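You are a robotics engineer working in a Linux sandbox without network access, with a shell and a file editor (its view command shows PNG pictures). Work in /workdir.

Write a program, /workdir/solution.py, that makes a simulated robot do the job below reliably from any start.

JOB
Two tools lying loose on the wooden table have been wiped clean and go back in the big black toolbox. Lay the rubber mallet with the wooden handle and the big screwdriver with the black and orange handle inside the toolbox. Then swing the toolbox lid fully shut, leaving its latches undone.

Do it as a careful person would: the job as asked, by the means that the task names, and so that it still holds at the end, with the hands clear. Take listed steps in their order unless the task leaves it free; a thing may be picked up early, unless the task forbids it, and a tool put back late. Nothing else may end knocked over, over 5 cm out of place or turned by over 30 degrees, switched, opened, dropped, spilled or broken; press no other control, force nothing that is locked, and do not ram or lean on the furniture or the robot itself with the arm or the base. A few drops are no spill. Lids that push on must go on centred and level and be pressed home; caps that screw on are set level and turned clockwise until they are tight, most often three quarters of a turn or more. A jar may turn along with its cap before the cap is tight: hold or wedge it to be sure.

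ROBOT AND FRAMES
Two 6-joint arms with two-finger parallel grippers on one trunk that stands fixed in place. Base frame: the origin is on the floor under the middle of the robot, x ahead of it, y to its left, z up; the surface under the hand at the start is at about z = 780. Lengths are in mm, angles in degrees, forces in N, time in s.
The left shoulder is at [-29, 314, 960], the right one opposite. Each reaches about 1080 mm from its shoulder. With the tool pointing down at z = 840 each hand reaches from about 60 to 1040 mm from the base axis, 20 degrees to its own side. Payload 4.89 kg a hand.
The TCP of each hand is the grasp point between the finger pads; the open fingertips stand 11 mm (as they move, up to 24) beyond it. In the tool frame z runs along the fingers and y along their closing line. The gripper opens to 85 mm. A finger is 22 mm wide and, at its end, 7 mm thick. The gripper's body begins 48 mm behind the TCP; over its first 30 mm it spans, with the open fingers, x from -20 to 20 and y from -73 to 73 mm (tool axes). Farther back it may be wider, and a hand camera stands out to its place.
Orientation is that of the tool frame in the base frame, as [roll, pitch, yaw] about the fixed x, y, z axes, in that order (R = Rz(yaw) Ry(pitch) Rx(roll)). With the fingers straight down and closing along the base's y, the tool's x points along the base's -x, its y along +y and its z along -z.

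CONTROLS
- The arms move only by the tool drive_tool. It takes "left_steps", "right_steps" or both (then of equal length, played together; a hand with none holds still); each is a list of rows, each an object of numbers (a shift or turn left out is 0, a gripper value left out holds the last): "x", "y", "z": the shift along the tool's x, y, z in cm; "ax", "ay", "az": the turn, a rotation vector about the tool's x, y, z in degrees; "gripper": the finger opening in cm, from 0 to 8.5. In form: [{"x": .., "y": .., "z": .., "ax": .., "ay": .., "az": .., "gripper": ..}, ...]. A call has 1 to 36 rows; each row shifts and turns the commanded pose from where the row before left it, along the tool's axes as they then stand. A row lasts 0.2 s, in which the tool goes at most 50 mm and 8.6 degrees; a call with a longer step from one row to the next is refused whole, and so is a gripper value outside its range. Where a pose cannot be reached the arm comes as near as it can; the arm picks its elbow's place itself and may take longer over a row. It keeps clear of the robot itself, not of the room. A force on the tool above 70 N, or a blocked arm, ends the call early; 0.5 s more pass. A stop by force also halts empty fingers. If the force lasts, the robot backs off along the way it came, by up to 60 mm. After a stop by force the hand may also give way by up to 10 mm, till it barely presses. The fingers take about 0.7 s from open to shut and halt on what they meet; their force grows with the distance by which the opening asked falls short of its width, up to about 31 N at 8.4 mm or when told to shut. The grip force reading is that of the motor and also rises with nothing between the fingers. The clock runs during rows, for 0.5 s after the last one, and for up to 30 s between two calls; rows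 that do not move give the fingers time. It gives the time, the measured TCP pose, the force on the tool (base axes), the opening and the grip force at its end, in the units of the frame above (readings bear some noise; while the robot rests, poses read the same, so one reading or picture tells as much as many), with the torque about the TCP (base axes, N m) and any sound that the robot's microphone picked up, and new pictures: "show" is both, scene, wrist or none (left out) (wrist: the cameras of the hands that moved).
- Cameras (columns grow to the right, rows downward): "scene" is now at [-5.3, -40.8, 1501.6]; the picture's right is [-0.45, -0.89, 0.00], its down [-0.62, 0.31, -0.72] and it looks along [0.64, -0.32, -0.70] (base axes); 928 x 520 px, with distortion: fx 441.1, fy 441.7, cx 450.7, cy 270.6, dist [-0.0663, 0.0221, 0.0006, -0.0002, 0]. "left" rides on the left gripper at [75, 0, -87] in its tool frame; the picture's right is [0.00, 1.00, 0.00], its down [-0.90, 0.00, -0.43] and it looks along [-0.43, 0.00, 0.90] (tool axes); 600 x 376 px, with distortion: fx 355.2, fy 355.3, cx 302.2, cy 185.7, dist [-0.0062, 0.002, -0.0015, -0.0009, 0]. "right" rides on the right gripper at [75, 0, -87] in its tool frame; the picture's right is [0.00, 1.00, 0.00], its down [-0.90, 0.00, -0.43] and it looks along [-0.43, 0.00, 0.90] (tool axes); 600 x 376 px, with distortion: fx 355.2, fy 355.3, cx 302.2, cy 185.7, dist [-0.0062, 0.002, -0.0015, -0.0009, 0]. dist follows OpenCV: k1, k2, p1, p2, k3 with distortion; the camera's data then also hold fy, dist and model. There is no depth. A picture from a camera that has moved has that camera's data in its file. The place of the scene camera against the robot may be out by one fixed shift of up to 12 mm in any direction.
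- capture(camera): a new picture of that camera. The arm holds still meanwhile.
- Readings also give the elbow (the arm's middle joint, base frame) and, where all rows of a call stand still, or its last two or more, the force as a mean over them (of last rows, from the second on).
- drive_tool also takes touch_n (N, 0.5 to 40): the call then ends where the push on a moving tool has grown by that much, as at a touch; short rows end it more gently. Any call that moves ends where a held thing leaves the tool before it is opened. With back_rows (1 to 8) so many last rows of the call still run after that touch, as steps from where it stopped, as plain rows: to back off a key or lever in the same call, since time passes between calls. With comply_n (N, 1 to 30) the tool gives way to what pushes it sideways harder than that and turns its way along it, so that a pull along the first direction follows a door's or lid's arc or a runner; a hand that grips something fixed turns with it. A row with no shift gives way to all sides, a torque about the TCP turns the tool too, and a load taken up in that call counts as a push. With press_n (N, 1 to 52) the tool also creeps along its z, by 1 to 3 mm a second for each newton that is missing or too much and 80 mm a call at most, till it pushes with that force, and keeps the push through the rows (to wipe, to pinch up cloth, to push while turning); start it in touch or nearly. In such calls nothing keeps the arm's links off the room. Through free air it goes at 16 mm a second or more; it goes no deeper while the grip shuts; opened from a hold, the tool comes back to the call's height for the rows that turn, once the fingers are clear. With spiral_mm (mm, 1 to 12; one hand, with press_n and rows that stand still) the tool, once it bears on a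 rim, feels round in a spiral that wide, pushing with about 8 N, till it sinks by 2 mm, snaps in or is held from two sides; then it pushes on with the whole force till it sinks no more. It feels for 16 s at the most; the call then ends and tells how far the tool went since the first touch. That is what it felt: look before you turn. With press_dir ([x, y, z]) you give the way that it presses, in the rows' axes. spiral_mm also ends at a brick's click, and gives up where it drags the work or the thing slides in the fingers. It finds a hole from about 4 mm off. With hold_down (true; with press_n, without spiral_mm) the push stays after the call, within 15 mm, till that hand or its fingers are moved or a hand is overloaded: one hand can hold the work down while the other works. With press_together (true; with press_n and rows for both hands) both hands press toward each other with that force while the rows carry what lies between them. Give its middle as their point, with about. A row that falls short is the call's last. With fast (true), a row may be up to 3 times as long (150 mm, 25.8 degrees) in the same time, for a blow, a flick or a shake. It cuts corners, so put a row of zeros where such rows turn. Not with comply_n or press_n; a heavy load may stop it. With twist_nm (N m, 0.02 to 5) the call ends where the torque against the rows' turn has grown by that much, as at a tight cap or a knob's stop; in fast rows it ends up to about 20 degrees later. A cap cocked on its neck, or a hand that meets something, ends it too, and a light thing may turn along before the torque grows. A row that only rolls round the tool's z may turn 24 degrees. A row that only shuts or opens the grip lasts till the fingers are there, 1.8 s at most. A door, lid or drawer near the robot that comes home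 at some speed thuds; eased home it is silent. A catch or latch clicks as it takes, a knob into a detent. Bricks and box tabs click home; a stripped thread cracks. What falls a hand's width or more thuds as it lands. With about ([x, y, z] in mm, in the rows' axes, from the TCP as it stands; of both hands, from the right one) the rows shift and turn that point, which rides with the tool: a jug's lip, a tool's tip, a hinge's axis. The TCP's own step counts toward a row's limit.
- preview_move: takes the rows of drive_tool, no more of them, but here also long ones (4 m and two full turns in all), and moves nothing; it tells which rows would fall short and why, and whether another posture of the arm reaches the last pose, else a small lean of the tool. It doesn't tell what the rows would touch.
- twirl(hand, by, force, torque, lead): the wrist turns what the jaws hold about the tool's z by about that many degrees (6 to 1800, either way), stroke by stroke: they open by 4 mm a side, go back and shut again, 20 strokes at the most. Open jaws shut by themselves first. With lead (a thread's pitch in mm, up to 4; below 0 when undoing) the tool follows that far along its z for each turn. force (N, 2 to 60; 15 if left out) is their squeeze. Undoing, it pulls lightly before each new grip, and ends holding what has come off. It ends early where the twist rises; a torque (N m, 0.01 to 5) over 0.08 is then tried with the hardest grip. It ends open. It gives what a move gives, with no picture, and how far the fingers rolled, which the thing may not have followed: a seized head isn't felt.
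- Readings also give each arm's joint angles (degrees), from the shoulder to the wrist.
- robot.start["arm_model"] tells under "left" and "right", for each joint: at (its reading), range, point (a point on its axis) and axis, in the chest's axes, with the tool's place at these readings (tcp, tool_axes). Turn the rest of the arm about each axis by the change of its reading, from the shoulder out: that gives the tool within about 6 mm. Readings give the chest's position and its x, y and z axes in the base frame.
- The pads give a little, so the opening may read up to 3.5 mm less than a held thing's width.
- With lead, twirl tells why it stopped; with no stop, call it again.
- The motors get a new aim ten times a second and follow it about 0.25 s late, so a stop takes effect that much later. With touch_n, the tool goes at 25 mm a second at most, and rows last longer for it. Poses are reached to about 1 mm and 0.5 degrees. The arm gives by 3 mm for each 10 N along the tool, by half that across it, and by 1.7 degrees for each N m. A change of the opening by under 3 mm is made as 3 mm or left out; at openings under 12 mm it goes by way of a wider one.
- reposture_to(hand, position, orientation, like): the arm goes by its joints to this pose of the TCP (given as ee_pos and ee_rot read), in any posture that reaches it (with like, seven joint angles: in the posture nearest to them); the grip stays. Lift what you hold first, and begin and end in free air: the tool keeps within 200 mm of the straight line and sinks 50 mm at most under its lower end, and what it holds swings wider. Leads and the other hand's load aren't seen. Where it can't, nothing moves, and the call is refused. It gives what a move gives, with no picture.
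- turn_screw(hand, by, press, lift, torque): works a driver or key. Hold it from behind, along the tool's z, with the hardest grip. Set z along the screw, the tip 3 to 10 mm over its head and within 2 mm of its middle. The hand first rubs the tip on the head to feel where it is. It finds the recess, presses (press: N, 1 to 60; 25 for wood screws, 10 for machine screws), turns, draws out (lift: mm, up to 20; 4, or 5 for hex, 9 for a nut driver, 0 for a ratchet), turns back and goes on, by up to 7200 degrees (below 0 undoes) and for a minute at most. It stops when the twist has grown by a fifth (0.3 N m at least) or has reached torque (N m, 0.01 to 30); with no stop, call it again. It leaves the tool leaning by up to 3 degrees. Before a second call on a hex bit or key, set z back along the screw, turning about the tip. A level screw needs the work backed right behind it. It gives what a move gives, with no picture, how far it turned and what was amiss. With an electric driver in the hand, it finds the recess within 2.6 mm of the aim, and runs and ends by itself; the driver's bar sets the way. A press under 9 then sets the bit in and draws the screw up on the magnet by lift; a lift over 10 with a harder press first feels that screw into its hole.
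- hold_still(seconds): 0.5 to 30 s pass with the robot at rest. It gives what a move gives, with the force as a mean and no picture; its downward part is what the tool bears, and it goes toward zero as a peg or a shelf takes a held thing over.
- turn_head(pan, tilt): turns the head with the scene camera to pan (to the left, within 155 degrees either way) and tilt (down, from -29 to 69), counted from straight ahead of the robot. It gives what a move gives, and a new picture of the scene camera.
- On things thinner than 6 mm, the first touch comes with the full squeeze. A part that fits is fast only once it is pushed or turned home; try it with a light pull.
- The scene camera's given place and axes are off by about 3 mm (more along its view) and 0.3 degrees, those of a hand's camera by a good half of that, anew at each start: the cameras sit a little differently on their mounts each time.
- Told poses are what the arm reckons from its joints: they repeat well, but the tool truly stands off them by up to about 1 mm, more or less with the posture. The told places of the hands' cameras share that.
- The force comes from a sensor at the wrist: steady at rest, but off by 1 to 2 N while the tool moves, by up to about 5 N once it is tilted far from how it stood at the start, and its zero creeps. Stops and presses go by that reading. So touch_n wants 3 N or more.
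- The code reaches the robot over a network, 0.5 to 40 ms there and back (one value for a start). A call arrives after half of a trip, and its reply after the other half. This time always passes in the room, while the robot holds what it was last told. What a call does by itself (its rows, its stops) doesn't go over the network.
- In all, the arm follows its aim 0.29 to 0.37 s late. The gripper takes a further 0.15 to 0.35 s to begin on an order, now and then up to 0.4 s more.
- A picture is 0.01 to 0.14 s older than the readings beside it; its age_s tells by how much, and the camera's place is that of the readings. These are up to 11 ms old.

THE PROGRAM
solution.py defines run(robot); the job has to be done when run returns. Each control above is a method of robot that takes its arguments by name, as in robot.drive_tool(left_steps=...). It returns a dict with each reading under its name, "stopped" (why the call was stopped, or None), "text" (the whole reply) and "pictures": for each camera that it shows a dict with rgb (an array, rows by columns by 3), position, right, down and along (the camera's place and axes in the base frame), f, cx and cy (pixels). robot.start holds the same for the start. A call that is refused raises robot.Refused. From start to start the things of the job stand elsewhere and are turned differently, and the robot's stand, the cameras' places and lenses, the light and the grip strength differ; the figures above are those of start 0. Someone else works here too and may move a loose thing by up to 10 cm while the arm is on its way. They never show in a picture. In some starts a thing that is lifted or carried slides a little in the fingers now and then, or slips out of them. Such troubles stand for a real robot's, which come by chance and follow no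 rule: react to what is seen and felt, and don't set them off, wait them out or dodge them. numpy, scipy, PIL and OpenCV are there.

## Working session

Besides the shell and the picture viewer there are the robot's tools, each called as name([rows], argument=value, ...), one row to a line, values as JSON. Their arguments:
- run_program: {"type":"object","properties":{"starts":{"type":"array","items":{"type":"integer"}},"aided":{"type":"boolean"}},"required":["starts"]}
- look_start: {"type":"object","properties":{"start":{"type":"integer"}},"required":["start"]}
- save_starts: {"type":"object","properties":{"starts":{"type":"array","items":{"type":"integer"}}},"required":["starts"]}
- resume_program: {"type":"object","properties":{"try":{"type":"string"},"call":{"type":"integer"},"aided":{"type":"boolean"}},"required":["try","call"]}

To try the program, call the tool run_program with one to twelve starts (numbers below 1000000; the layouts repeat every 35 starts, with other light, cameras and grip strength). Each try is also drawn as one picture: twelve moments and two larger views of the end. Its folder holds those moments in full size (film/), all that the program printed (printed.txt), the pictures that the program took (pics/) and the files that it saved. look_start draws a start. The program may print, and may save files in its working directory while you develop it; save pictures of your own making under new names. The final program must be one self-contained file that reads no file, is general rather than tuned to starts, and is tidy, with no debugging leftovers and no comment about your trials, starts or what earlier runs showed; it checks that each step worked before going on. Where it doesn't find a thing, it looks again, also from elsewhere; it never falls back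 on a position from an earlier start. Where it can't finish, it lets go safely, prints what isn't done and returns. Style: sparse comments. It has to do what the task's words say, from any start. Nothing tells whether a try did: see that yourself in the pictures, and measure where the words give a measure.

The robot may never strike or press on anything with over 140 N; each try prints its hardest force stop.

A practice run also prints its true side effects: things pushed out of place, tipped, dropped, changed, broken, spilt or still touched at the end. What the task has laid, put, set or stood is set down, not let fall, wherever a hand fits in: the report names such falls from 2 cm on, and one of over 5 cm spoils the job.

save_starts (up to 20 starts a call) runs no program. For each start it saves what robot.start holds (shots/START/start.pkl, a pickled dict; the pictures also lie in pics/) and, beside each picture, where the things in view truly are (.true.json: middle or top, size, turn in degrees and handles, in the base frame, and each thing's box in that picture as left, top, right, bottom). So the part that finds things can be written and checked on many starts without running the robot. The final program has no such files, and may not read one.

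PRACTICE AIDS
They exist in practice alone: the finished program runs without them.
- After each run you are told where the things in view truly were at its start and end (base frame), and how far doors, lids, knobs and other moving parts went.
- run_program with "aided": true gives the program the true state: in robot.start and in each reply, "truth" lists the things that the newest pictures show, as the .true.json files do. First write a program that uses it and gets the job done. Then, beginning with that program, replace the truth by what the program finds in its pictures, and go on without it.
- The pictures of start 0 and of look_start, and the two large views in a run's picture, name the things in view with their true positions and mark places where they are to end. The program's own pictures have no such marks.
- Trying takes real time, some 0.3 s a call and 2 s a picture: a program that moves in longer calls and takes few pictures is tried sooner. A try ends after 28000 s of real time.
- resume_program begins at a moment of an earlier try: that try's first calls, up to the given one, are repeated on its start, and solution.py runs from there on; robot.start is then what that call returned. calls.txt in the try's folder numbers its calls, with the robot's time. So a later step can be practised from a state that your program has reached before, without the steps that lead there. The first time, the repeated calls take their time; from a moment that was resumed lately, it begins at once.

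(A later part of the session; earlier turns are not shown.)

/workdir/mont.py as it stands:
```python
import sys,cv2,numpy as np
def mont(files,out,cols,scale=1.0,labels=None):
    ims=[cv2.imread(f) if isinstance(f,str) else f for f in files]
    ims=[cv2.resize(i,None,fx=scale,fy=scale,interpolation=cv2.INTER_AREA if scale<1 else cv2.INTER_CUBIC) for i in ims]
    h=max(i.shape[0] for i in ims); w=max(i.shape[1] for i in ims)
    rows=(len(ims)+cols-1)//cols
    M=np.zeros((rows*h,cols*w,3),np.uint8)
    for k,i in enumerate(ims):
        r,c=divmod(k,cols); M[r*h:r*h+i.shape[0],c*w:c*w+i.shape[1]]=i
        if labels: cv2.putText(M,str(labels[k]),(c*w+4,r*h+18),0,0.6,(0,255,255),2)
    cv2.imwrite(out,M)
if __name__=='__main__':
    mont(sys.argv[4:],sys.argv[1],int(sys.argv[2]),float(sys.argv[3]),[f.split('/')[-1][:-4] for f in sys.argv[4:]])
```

View /workdir/v/a.png

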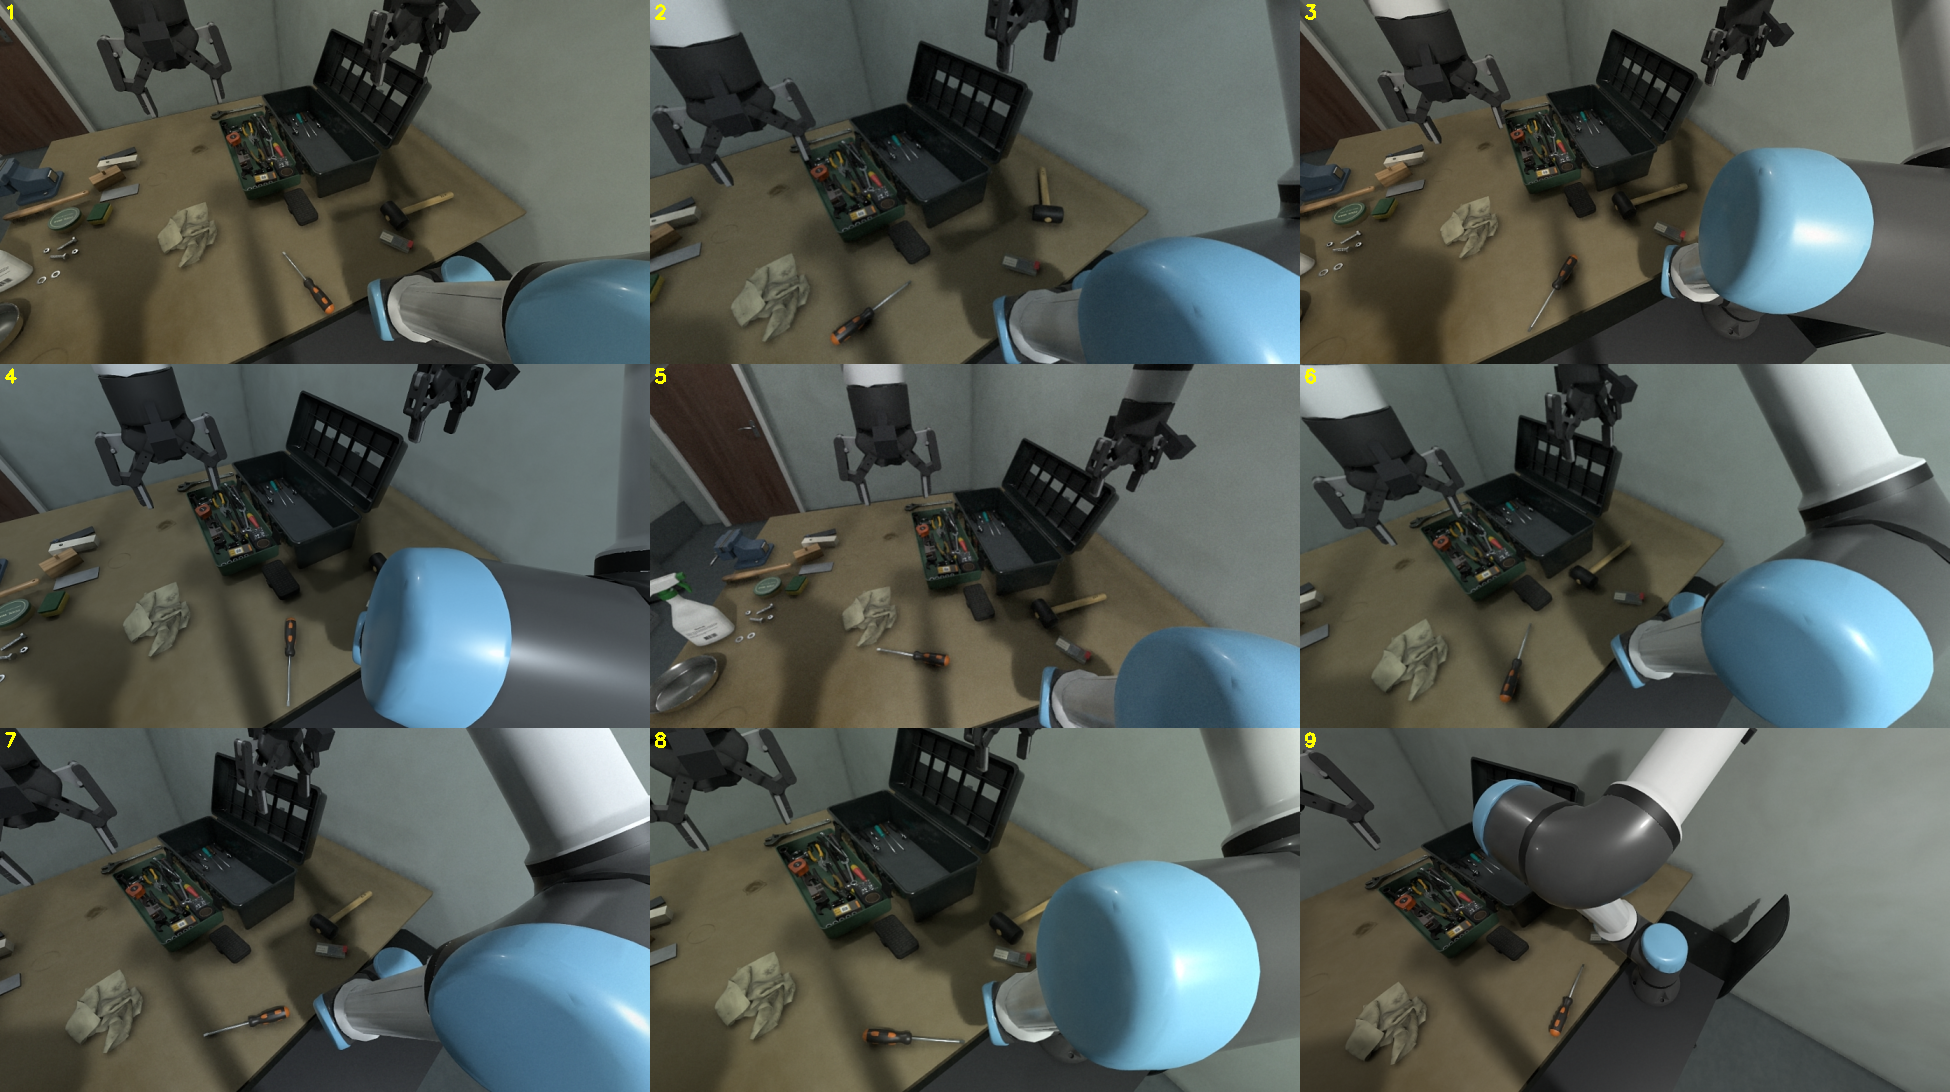

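View /workdir/v/b.png

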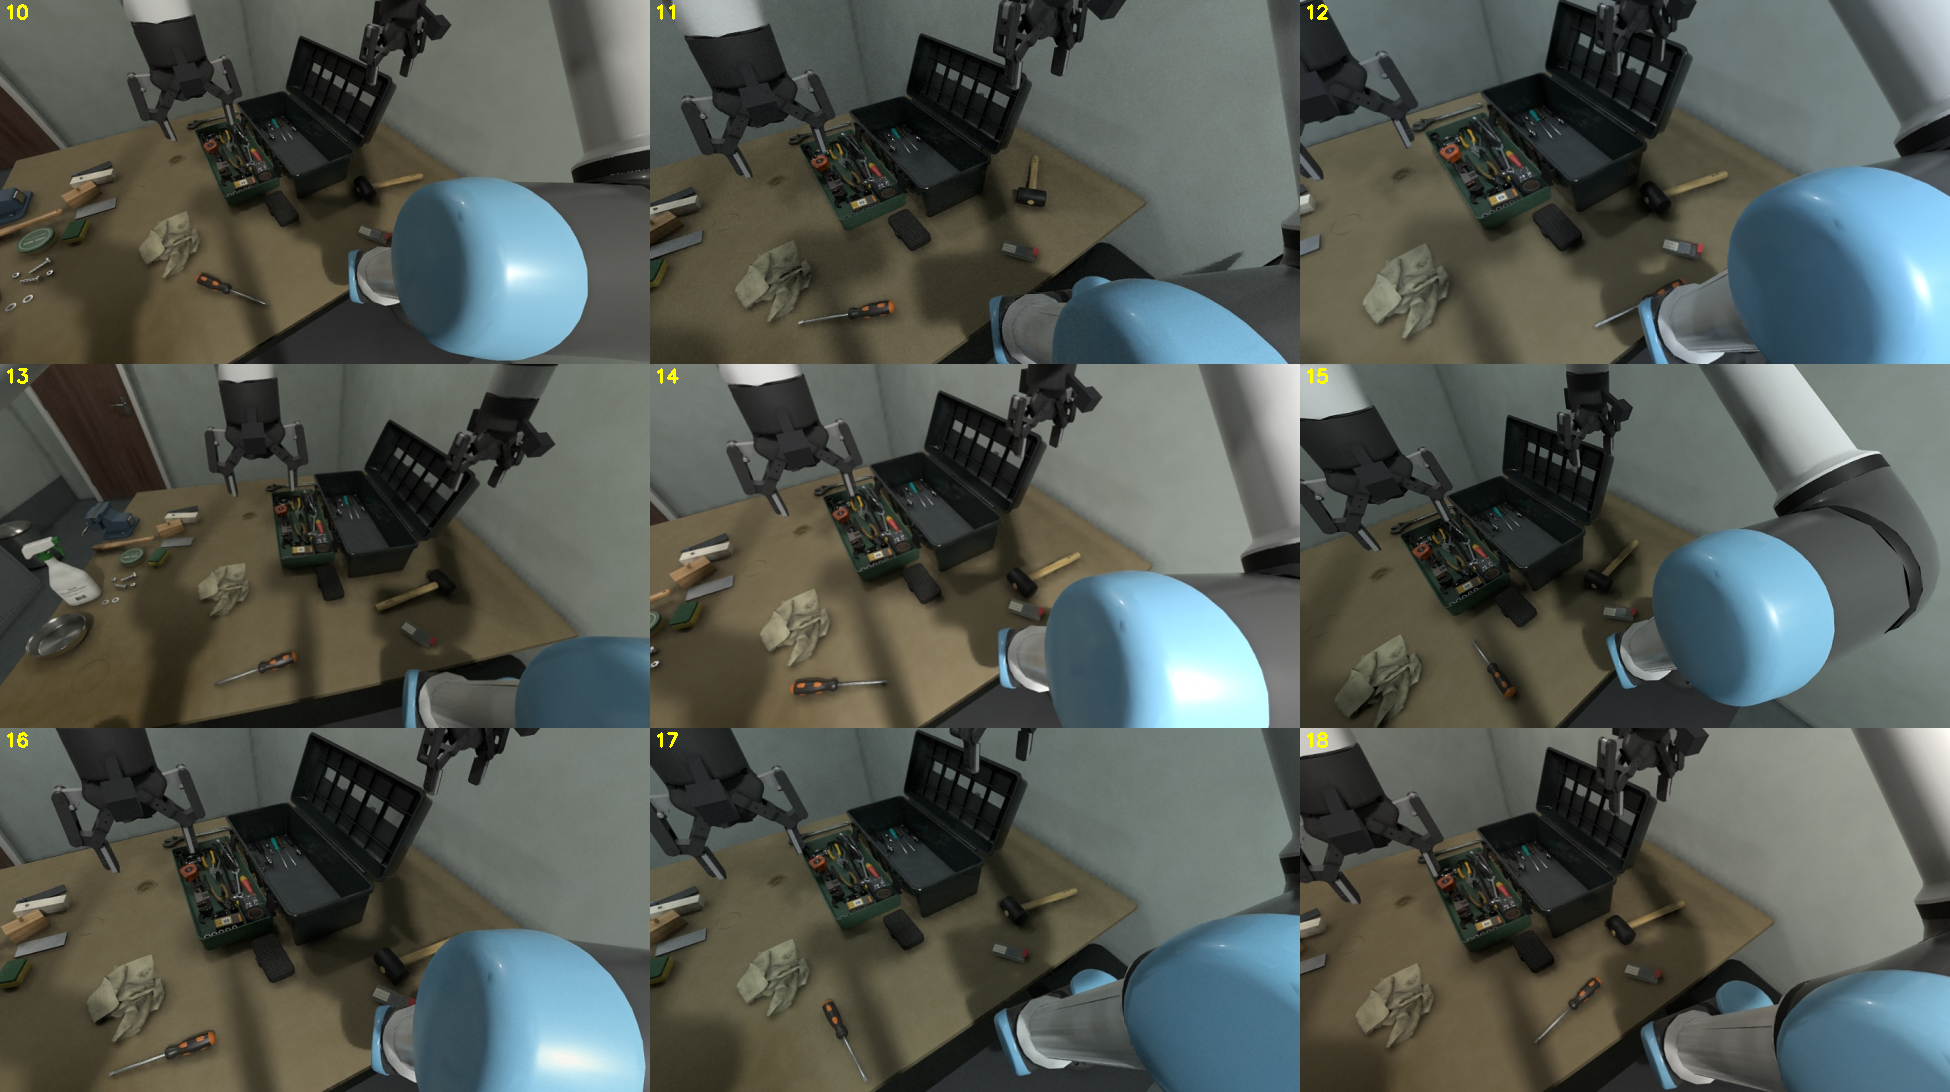

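```bash
cd /workdir; mkdir -p dev; cat > dev/base.py <<'E'
import numpy as np, cv2, time, pickle
from scipy.spatial.transform import Rotation as Rot

DOWN = np.diag([-1.0, 1.0, -1.0])
def rot(axis, deg):
    a=np.asarray(axis,float); return Rot.from_rotvec(a/np.linalg.norm(a)*np.radians(deg)).as_matrix()
def Rx(d): return rot([1,0,0],d)
def Ry(d): return rot([0,1,0],d)
def Rz(d): return rot([0,0,1],d)

class Bot:
    def __init__(s, robot):
        s.r=robot; s.last=robot.start; s.n=0
    def pose(s,h):
        return np.array(s.last[h+'_ee_pos'],float), Rot.from_euler('xyz',s.last[h+'_ee_rot'],degrees=True).as_matrix()
    def rows(s,h,way,step=40,turn=7,grip=None):
        p,R=s.pose(h); rows=[]
        for q,Q in way:
            q=np.asarray(q,float); Q=R if Q is None else Q
            w=Rot.from_matrix(R.T@Q).as_rotvec()
            n=max(1,int(np.ceil(max(np.linalg.norm(q-p)/step,np.degrees(np.linalg.norm(w))/turn))))
            dR=Rot.from_rotvec(w/n).as_matrix(); dp=(q-p)/n
            for i in range(n):
                d=R.T@dp/10; a=np.degrees(w/n)
                rows.append(dict(x=float(d[0]),y=float(d[1]),z=float(d[2]),ax=float(a[0]),ay=float(a[1]),az=float(a[2])))
                R=R@dR
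            p=q
        if grip is not None: rows[0]['gripper']=grip/10
        return rows
    def go(s,h,way,step=40,turn=7,grip=None,**kw):
        rows=s.rows(h,way,step,turn,grip)
        for i in range(0,len(rows),36):
            s.last=s.r.drive_tool(**{h+'_steps':rows[i:i+36]},**kw)
            if s.last['stopped']: break
        s.say(h)
        return s.last['stopped']
    def say(s,h):
        L=s.last
        print('t',L['time_s'],h,L[h+'_ee_pos'],L[h+'_ee_rot'],'F',L[h+'_ft_force'],'T',L[h+'_ft_torque'],'w',L[h+'_gripper_width'],L[h+'_grasp_force'],'q',L[h+'_joint angles'],'STOP' if L['stopped'] else '',L['stopped'] or '',[l for l in L['text'].split('\n') if 'sound' in l.lower() or 'hear' in l.lower()])
    def grip(s,h,w):
        s.last=s.r.drive_tool(**{h+'_steps':[dict(gripper=w/10)]}); s.say(h)
    def snap(s,cam):
        out=s.r.capture(camera=cam)
        return out['pictures'][cam]
E
cat > dev/e1.py <<'E'
def run(robot):
    b=Bot(robot)
    print(robot.start.get('truth'))
    b.go('left',[([330,450,1300],DOWN)])
    print(b.last['text'])
    o=robot.capture(camera='scene'); print(o.keys(), o['text'])
    for p,R in [([620,-446,1300],DOWN),([800,-446,1250],DOWN),([750,-446,1080],DOWN),([700,-350,1200],Rz(-60)@Ry(-20)@DOWN),
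                ([520,-680,1250],Ry(-35)@DOWN),([520,-680,1100],Ry(-60)@DOWN),([520,-850,1150],Rz(30)@Ry(-50)@DOWN),([430,-600,1000],DOWN),([430,-600,900],DOWN),([400,-200,1050],DOWN),([385,48,950],DOWN)]:
        b.go('right',[(p,R)])
        b.snap('right')
    o=robot.turn_head(pan=-30,tilt=35); print(o['text'])
E
cat dev/base.py dev/e1.py > solution.py
```

```text
(no output)
```

run_program(starts=[0], aided=true)

```text
start 0: the program ran to its end; ended at 30 s after 25 calls; force stops 0; side effects: none; picture: runs/002_start0/film.png
truly, at the start (base frame, mm): rubber mallet middle [430.0, -649.0, 802.0], turned 90.0 degrees; toolbox top [950.0, -446.0, 784.0], turned 90.0 degrees; black and orange flat screwdriver middle [385.0, 48.0, 792.0], turned -17.0 degrees; toolbox lid middle [950.0, -693.0, 1046.0], turned to 112.0 degrees (shut 0.0, open 112.0)
truly, at the end (base frame, mm): rubber mallet middle [430.0, -649.0, 802.0], turned 90.0 degrees; black and orange flat screwdriver middle [385.0, 48.0, 792.0], turned -17.0 degrees; toolbox lid middle [950.0, -693.0, 1046.0], turned to 112.0 degrees (shut 0.0, open 112.0); rag middle [671.0, 144.0, 793.0], its own corners [[647.0, 82.0, 781.0], [548.0, 185.0, 794.0], [646.0, 165.0, 805.0], [805.0, 75.0, 781.0]], 27% lying open; bit case clasp middle [621.0, -202.0, 797.0], turned to 0.0 degrees (shut 0.0, open 85.0); bit case lid middle [622.0, -245.0, 803.0], turned to -0.0 degrees (shut 0.0, open 100.0); ribbed bit case middle [622.0, -244.0, 789.0], turned 92.0 degrees; 12 mm chrome socket middle [759.0, -95.0, 807.0], turned 92.0 degrees; 11 mm chrome socket middle [759.0, -116.0, 807.0], turned 92.0 degrees; 10 mm chrome socket middle [760.0, -137.0, 807.0], turned 92.0 degrees
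truly, parts that move: toolbox lid turns from 0 (shut) to 112 (open) degrees: 112 at the start, 112 to 112 on the way, 112 at the end; chair-end toolbox latch turns from 0 (shut) to 165 (open) degrees: 165 at the start, 165 to 165 on the way, 165 at the end; carrying handle turns from 0 (shut) to 90 (open) degrees: 0 at the start, 0 to 0 on the way, 0 at the end; bit case lid turns from 0 (shut) to 100 (open) degrees: -0 at the start, -0 to -0 on the way, -0 at the end; bit case clasp turns from 0 (shut) to 85 (open) degrees: 0 at the start, 0 to 0 on the way, 0 at the end
aken
t 7.0 right [618.5, -445.7, 1300.6] [-180.0, 0.0, 180.0] F [0.1, -0.2, -0.1] T [0.03, 0.01, 0.01] w 85.1 0.0 q [-16.5, 12.0, 0.0, 52.8, 64.8, 90.0, -16.5]   []
t 8.8 right [791.7, -446.1, 1251.0] [-179.9, 0.1, 180.0] F [0.8, -0.3, -0.5] T [0.04, 0.09, 0.02] w 85.1 0.0 q [-12.6, 48.6, 0.0, 1.5, 50.1, 90.1, -12.6]   []
t 11.5 right [751.0, -446.1, 1080.1] [-180.0, 0.0, 180.0] F [0.4, -0.1, 0.1] T [0.03, 0.05, 0.0] w 85.1 0.0 q [-13.3, 26.1, 0.0, 66.8, 92.8, 90.1, -13.3]   []
t 14.0 right [699.8, -350.2, 1200.3] [179.7, 19.9, 119.9] F [0.1, -1.0, -1.1] T [0.12, -0.04, 0.05] w 85.1 0.1 q [0.6, 15.1, 0.0, 69.1, 94.5, 107.1, 59.2]   []
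t 16.8 right [519.2, -679.8, 1250.3] [179.9, 34.9, -179.9] F [0.8, -1.1, -0.6] T [0.15, 0.05, 0.13] w 85.1 0.1 q [-58.0, -12.6, 0.0, 96.8, 104.4, 60.9, -52.8]   []
t 18.3 right [519.9, -679.8, 1099.8] [-180.0, 60.0, 179.7] F [1.0, -1.5, -0.7] T [0.12, -0.03, 0.26] w 85.1 0.1 q [-67.7, -10.7, 0.0, 133.4, 156.3, 37.0, -50.3]   []
t 20.0 right [520.9, -849.6, 1150.9] [179.9, 49.9, -149.9] F [1.5, -0.9, -0.4] T [0.11, 0.08, 0.21] w 85.1 0.1 q [-72.9, 13.8, 0.0, 82.0, 80.7, 41.8, -109.9]   []
t 22.5 right [429.6, -601.5, 999.0] [-179.4, 0.2, 179.9] F [0.3, -0.1, -0.4] T [0.04, 0.03, 0.01] w 85.1 0.1 q [-45.0, -10.8, 0.0, 121.3, 111.0, 90.3, -44.9]   []
t 23.8 right [430.3, -598.7, 900.3] [179.7, -0.1, 180.0] F [0.5, 0.2, 0.6] T [-0.02, 0.05, 0.03] w 85.1 0.1 q [-44.8, -2.6, 0.0, 130.6, 127.8, 89.9, -44.8]   []
t 26.9 right [399.2, -200.1, 1050.0] [180.0, -0.1, 180.0] F [0.4, -0.6, -0.2] T [0.1, 0.04, 0.0] w 85.1 0.0 q [13.6, -13.9, 0.0, 115.7, 101.8, 90.0, 13.6]   []
t 29.0 right [384.9, 47.5, 950.3] [-179.7, -0.1, 180.0] F [-0.1, -0.4, -0.1] T [0.07, -0.04, 0.01] w 85.1 0.2 q [41.7, 14.4, 0.0, 102.8, 117.0, 90.1, 41.7]   []
time_s: 30.2
left_ee_pos: [329.2, 449.7, 1299.7]
left_ee_rot: [-180.0, -0.1, 180.0]
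left_ft_force: [-0.7, -0.2, -0.3]
left_ft_torque: [0.03, -0.11, 0.02]
left_gripper_width: 85.1
left_grasp_force: 0.0
left_joint angles: [-36.0, -27.7, 0.0, 86.1, 58.3, 90.0, -36.0]
left_elbow: [-95.9, 297.9, 1336.1]
right_ee_pos: [385.3, 47.2, 950.6]
right_ee_rot: [180.0, 0.0, 180.0]
right_ft_force: [-0.2, -0.5, -0.3]
right_ft_torque: [0.08, -0.04, 0.01]
right_gripper_width: 85.1
right_grasp_force: 0.1
right_joint angles: [41.6, 14.3, 0.0, 102.9, 117.2, 90.0, 41.6]
right_elbow: [133.9, -344.9, 1372.0]
chest position: [0.3, 0.1, 960.0]
chest axes: [[1.0, 0.0, 0.0], [0.0, 1.0, 0.0], [0.0, 0.0, 1.0]]
head pan, tilt: [-30.1, 35.0]
```

```bash
cd /workdir; ls runs/002_start0 runs/002_start0/pics runs/002_start0/film; head -c 3500 runs/002_start0/printed.txt; cat runs/002_start0/calls.txt | cut -c1-150 | head; python3 mont.py v/a.png 3 1 runs/002_start0/pics/*_right.png
```

```text
runs/002_start0:
calls.txt
film
film.png
pics
printed.txt
solution.py

runs/002_start0/film:
00_0s.png
01_3s.png
02_3s.png
03_9s.png
04_14s.png
05_14s.png
06_20s.png
07_20s.png
08_27s.png
09_30s.png
10_30s.png
11_30s.png

runs/002_start0/pics:
000_left.json
000_left.png
000_right.json
000_right.png
000_scene.json
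000_scene.png
002_scene.json
002_scene.png
004_right.json
004_right.png
007_right.json
007_right.png
009_right.json
009_right.png
012_right.json
012_right.png
014_right.json
014_right.png
016_right.json
016_right.png
019_right.json
019_right.png
021_right.json
021_right.png
023_right.json
023_right.png
026_right.json
026_right.png
028_right.json
028_right.png
029_scene.json
029_scene.png
[{'name': 'rubber mallet', 'centre': [430.0, -649.0, 802.0], 'size': [315.0, 100.0, 60.0], 'yaw': 90.0, 'tilt': 4, 'foot_top_z': [761.0, 842.0]}, {'name': 'toolbox', 'top': [950.0, -446.0, 784.0], 'size': [224.0, 610.0], 'yaw': 90.0}, {'name': 'black and orange flat screwdriver', 'centre': [385.0, 48.0, 792.0], 'size': [240.0, 35.0, 30.0], 'yaw': -17.0, 'tilt': 3, 'foot_top_z': [771.0, 813.0]}, {'name': 'toolbox lid', 'centre': [950.0, -693.0, 1046.0], 'handles': [[950.0, -700.0, 1190.0]], 'moves': 'turns', 'axis': [1.0, 0.0, 0.0], 'pivot': [950.0, -591.0, 931.0], 'now': 112.0, 'shut_open': [0.0, 112.0]}]
t 3.3 left [329.4, 449.6, 1299.0] [-179.8, 0.0, -180.0] F [-0.9, -0.2, -0.1] T [0.04, -0.14, 0.02] w 85.1 0.1 q [-36.2, -27.8, 0.0, 86.2, 58.2, 89.8, -36.2]   []
time_s: 3.3
left_ee_pos: [329.4, 449.6, 1299.0]
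left_ee_rot: [-179.8, 0.0, -180.0]
left_ft_force: [-0.9, -0.2, -0.1]
left_ft_torque: [0.04, -0.14, 0.02]
left_gripper_width: 85.1
left_grasp_force: 0.1
left_joint angles: [-36.2, -27.8, 0.0, 86.2, 58.2, 89.8, -36.2]
left_elbow: [-96.1, 297.0, 1336.1]
right_ee_pos: [265.8, -392.7, 1345.3]
right_ee_rot: [-180.0, 0.0, 180.0]
right_ft_force: [0.1, -0.4, 0.2]
right_ft_torque: [0.07, 0.0, -0.01]
right_gripper_width: 85.1
right_grasp_force: 0.0
right_joint angles: [-32.7, -32.3, 0.0, 79.1, 46.8, 90.0, -32.7]
right_elbow: [-127.1, -291.0, 1319.0]
left joints allow a turn about the tool's z of: [140.0, -210.0]
chest position: [0.3, 0.1, 960.0]
chest axes: [[1.0, 0.0, 0.0], [0.0, 1.0, 0.0], [0.0, 0.0, 1.0]]
head pan, tilt: [-26.8, 44.3]
dict_keys(['stopped', 'text', 'taken', 'truth', 'pictures']) taken
t 7.0 right [618.5, -445.7, 1300.6] [-180.0, 0.0, 180.0] F [0.1, -0.2, -0.1] T [0.03, 0.01, 0.01] w 85.1 0.0 q [-16.5, 12.0, 0.0, 52.8, 64.8, 90.0, -16.5]   []
t 8.8 right [791.7, -446.1, 1251.0] [-179.9, 0.1, 180.0] F [0.8, -0.3, -0.5] T [0.04, 0.09, 0.02] w 85.1 0.0 q [-12.6, 48.6, 0.0, 1.5, 50.1, 90.1, -12.6]   []
t 11.5 right [751.0, -446.1, 1080.1] [-180.0, 0.0, 180.0] F [0.4, -0.1, 0.1] T [0.03, 0.05, 0.0] w 85.1 0.0 q [-13.3, 26.1, 0.0, 66.8, 92.8, 90.1, -13.3]   []
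t 14.0 right [699.8, -350.2, 1200.3] [179.7, 19.9, 119.9] F [0.1, -1.0, -1.1] T [0.12, -0.04, 0.05] w 85.1 0.1 q [0.6, 15.1, 0.0, 69.1, 94.5, 107.1, 59.2]   []
t 16.8 right [519.2, -679.8, 1250.3] [179.9, 34.9, -179.9] F [0.8, -1.1, -0.6] T [0.15, 0.05, 0.13] w 85.1 0.1 q [-58.0, -12.6, 0.0, 96.8, 104.4, 60.9, -52.8]   []
t 18.3 right [519.9, -679.8, 1099.8] [-180.0, 60.0, 179.7] F [1.0, -1.5, -0.7] T [0.12, -0.03, 0.26] w 85.1 0.1 q [-67.7, -10.7, 0.0, 133.4, 156.3, 37.0, -50.3]   []
t 20.0 right [520.9, -849.6, 1150.9] [179.9, 49.9, -149.9] F [1.5, -0.9, -0.4] T [0.11, 0.08, 0.21] w 85.1 0.1 q [-72.9, 13.8, 0.0, 82.0, 80.7, 41.8, -109.9]   []
t 22.5 right [429.6, -601.5, 999.0] [-179.4, 0.2, 179.9] F [0.3, -0.1, -0.4] T [0.04, 0.03, 0.01] w 85.1 0.1 q [-45.0, -10.8, 0.0, 121.3, 111.0, 90.3, -44.9]   []
t 23.8 right [430.3, -598.7, 900.3] [179.7, -0.1, 180.0] F [0.5, 0.2, 0.6] T [-0.02, 0.05, 0.03] w 85.1 0.1 q [-44.8, -2.6, 0.0, 130.6, 127.8, 89.9, -44.8]   []
t 26.9 right [399.2, -200.1, 1050.0] [180.0, -0.1, 180.0] F [0.4, -0.6, -0.2] T [0.1, 0.04, 0.0] w 85.1 0.0 q [13.6, -13.9, 0.0, 115.7, 101.8, 90.0, 13.6]   []
t 29.0 right [384.9, 47.5, 950.3] [-179.7, -0.1, 180.0] F [-0.1, -0.4, -0.1] T [0.07, -0.04, 0.01] w 85.1 0.2 q [41.7, 14.4, 0.0, 102.8, 117.0, 90.1, 41.7]   []
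time_s: 30.2
left_ee_pos: [329.2, 449.7, 1299.7]
left_ee_rot: [-180.0, -0.1, 180.0]
left_ft_force1 3.3 s drive_tool
2 3.3 s capture
3 7.0 s drive_tool
4 7.0 s capture
5 8.8 s drive_tool
6 8.8 s capture
7 11.5 s drive_tool
8 11.5 s capture
9 14.0 s drive_tool
10 14.1 s capture
```

View /workdir/v/a.png

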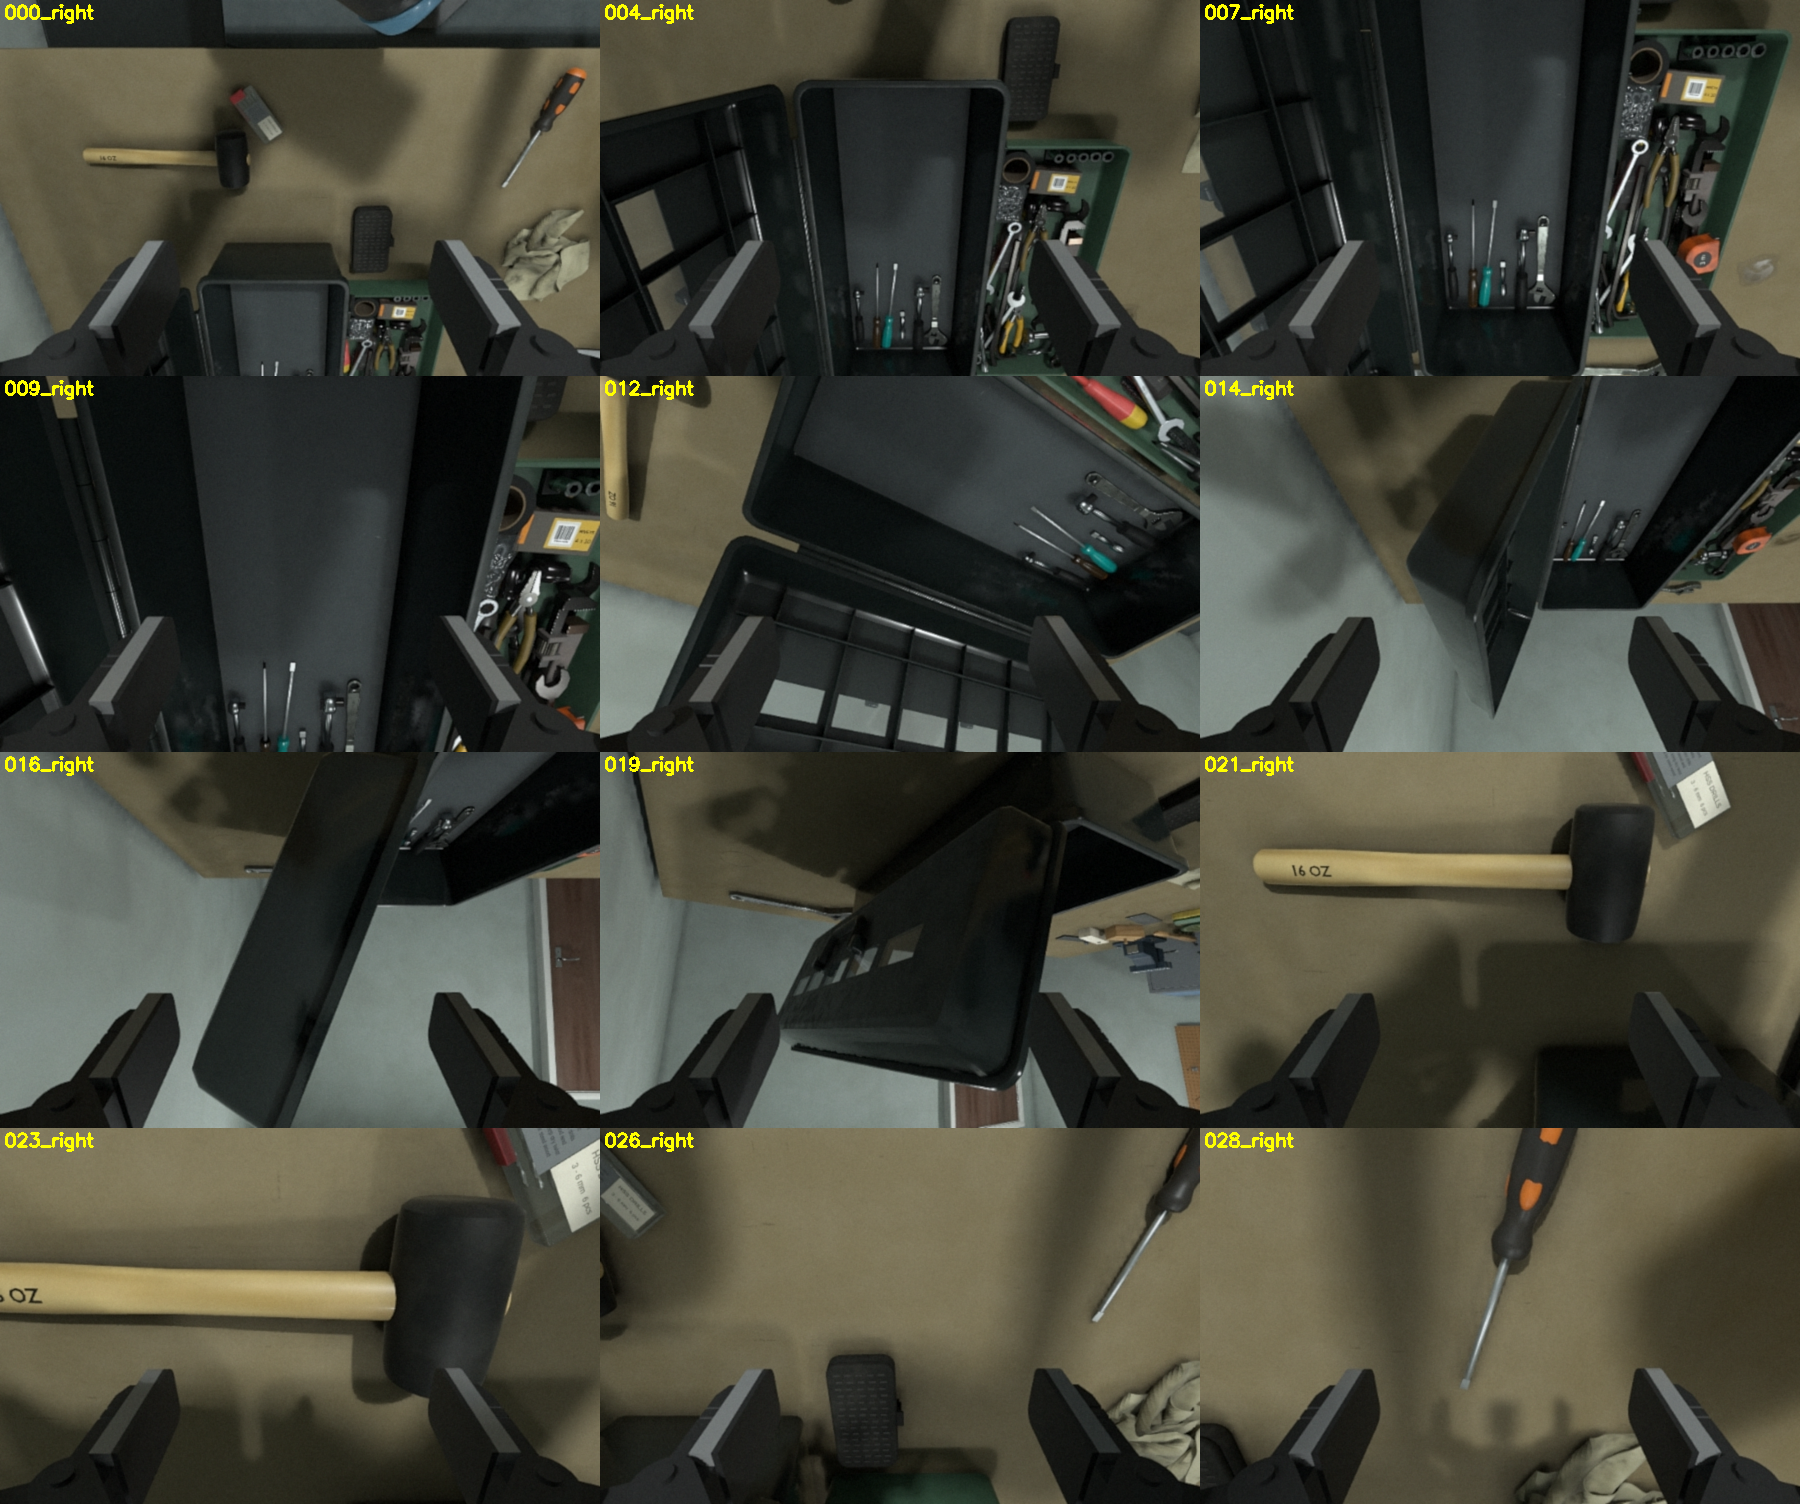

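View /workdir/runs/002_start0/film.png

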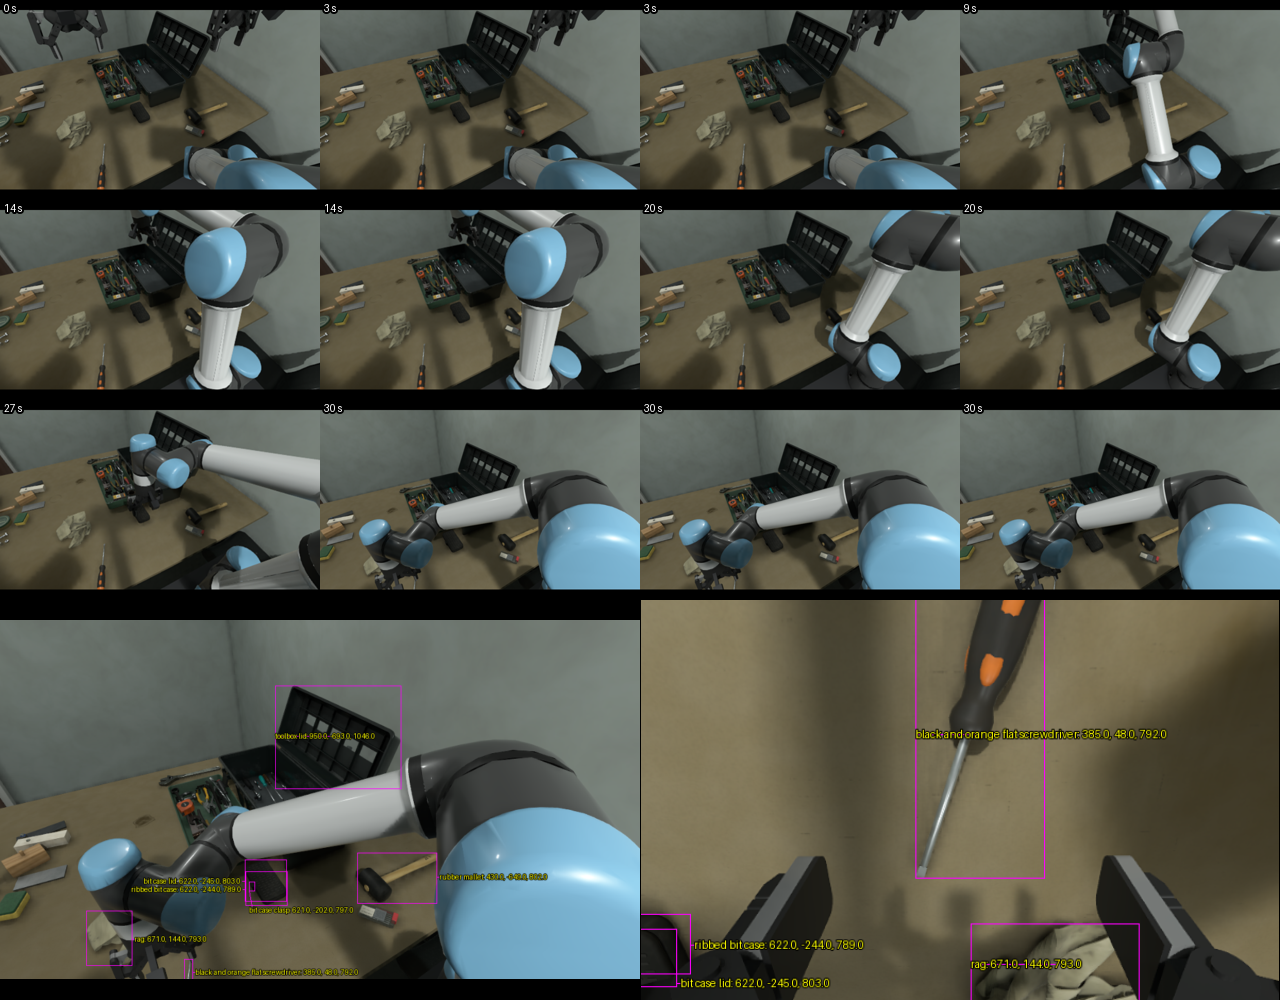

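```bash
cd /workdir; cat > dev/cam.py <<'E'
import json,cv2,numpy as np
def load(path):
    path=path[:-4] if path.endswith('.png') else path
    c=json.load(open(path+'.json')); c['rgb']=cv2.imread(path+'.png')[:,:,::-1].copy()
    for k in('position','right','down','along','dist'): c[k]=np.array(c[k],float)
    return c
def proj(c,P):
    P=np.asarray(P,float); d=P-c['position']
    z=d@c['along']; x=d@c['right']/z; y=d@c['down']/z
    k1,k2,p1,p2,k3=c['dist']; r=x*x+y*y; g=1+k1*r+k2*r*r+k3*r**3
    return np.stack([c['cx']+c['f']*(x*g+2*p1*x*y+p2*(r+2*x*x)),c['cy']+c['fy']*(y*g+p1*(r+2*y*y)+2*p2*x*y)],-1)
def ray(c,uv):
    K=np.array([[c['f'],0,c['cx']],[0,c['fy'],c['cy']],[0,0,1]])
    n=cv2.undistortPoints(np.asarray(uv,float).reshape(-1,1,2),K,c['dist']).reshape(-1,2)
    return n[:,:1]*c['right']+n[:,1:]*c['down']+c['along']
def onplane(c,uv,ax,val):
    d=ray(c,uv); return c['position']+d*((val-c['position'][ax])/d[:,ax])[:,None]
def bright(rgb,g=0.5): return (255*(rgb/255.)**g).astype(np.uint8)
def ortho(c,ax,val,ur,vr,s=2,grid=20,g=0.55):
    a,b=[i for i in range(3) if i!=ax]
    U=np.arange(ur[0],ur[1],1/s); V=np.arange(vr[1],vr[0],-1/s)
    P=np.zeros((len(V),len(U),3)); P[...,a]=U[None]; P[...,b]=V[:,None]; P[...,ax]=val
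    m=proj(c,P).astype(np.float32)
    im=bright(cv2.remap(c['rgb'],m[...,0],m[...,1],cv2.INTER_CUBIC),g)[:,:,::-1].copy()
    if grid:
        ov=im.copy()
        for u in range(int(np.ceil(ur[0]/grid))*grid,ur[1],grid):
            x=int((u-ur[0])*s); cv2.line(ov,(x,0),(x,im.shape[0]),(0,255,255),1)
        for v in range(int(np.ceil(vr[0]/grid))*grid,vr[1],grid):
            y=int((vr[1]-v)*s); cv2.line(ov,(0,y),(im.shape[1],y),(0,255,255),1)
        im=cv2.addWeighted(im,0.8,ov,0.2,0)
        for u in range(int(np.ceil(ur[0]/grid))*grid,ur[1],grid): cv2.putText(im,str(u),(int((u-ur[0])*s)-12,12),0,0.35,(0,255,255),1)
        for v in range(int(np.ceil(vr[0]/grid))*grid,vr[1],grid): cv2.putText(im,str(v),(0,int((vr[1]-v)*s)+4),0,0.35,(0,255,255),1)
    return im
E
python3 -c "
import sys; sys.path.insert(0,'dev')
from cam import *; from mont import mont
d='runs/002_start0/pics/'
a=ortho(load(d+'004_right'),2,931,(600,1000),(-640,-280),2)
b=ortho(load(d+'016_right'),0,625,(-780,-460),(900,1260),2)
mont([a,b],'v/a.png',2)
mont([bright(load(d+n+'_right')['rgb'],0.45)[:,:,::-1].copy() for n in('012','014','016','019')],'v/b.png',2,1.5)
"
```

```text
(no output)
```

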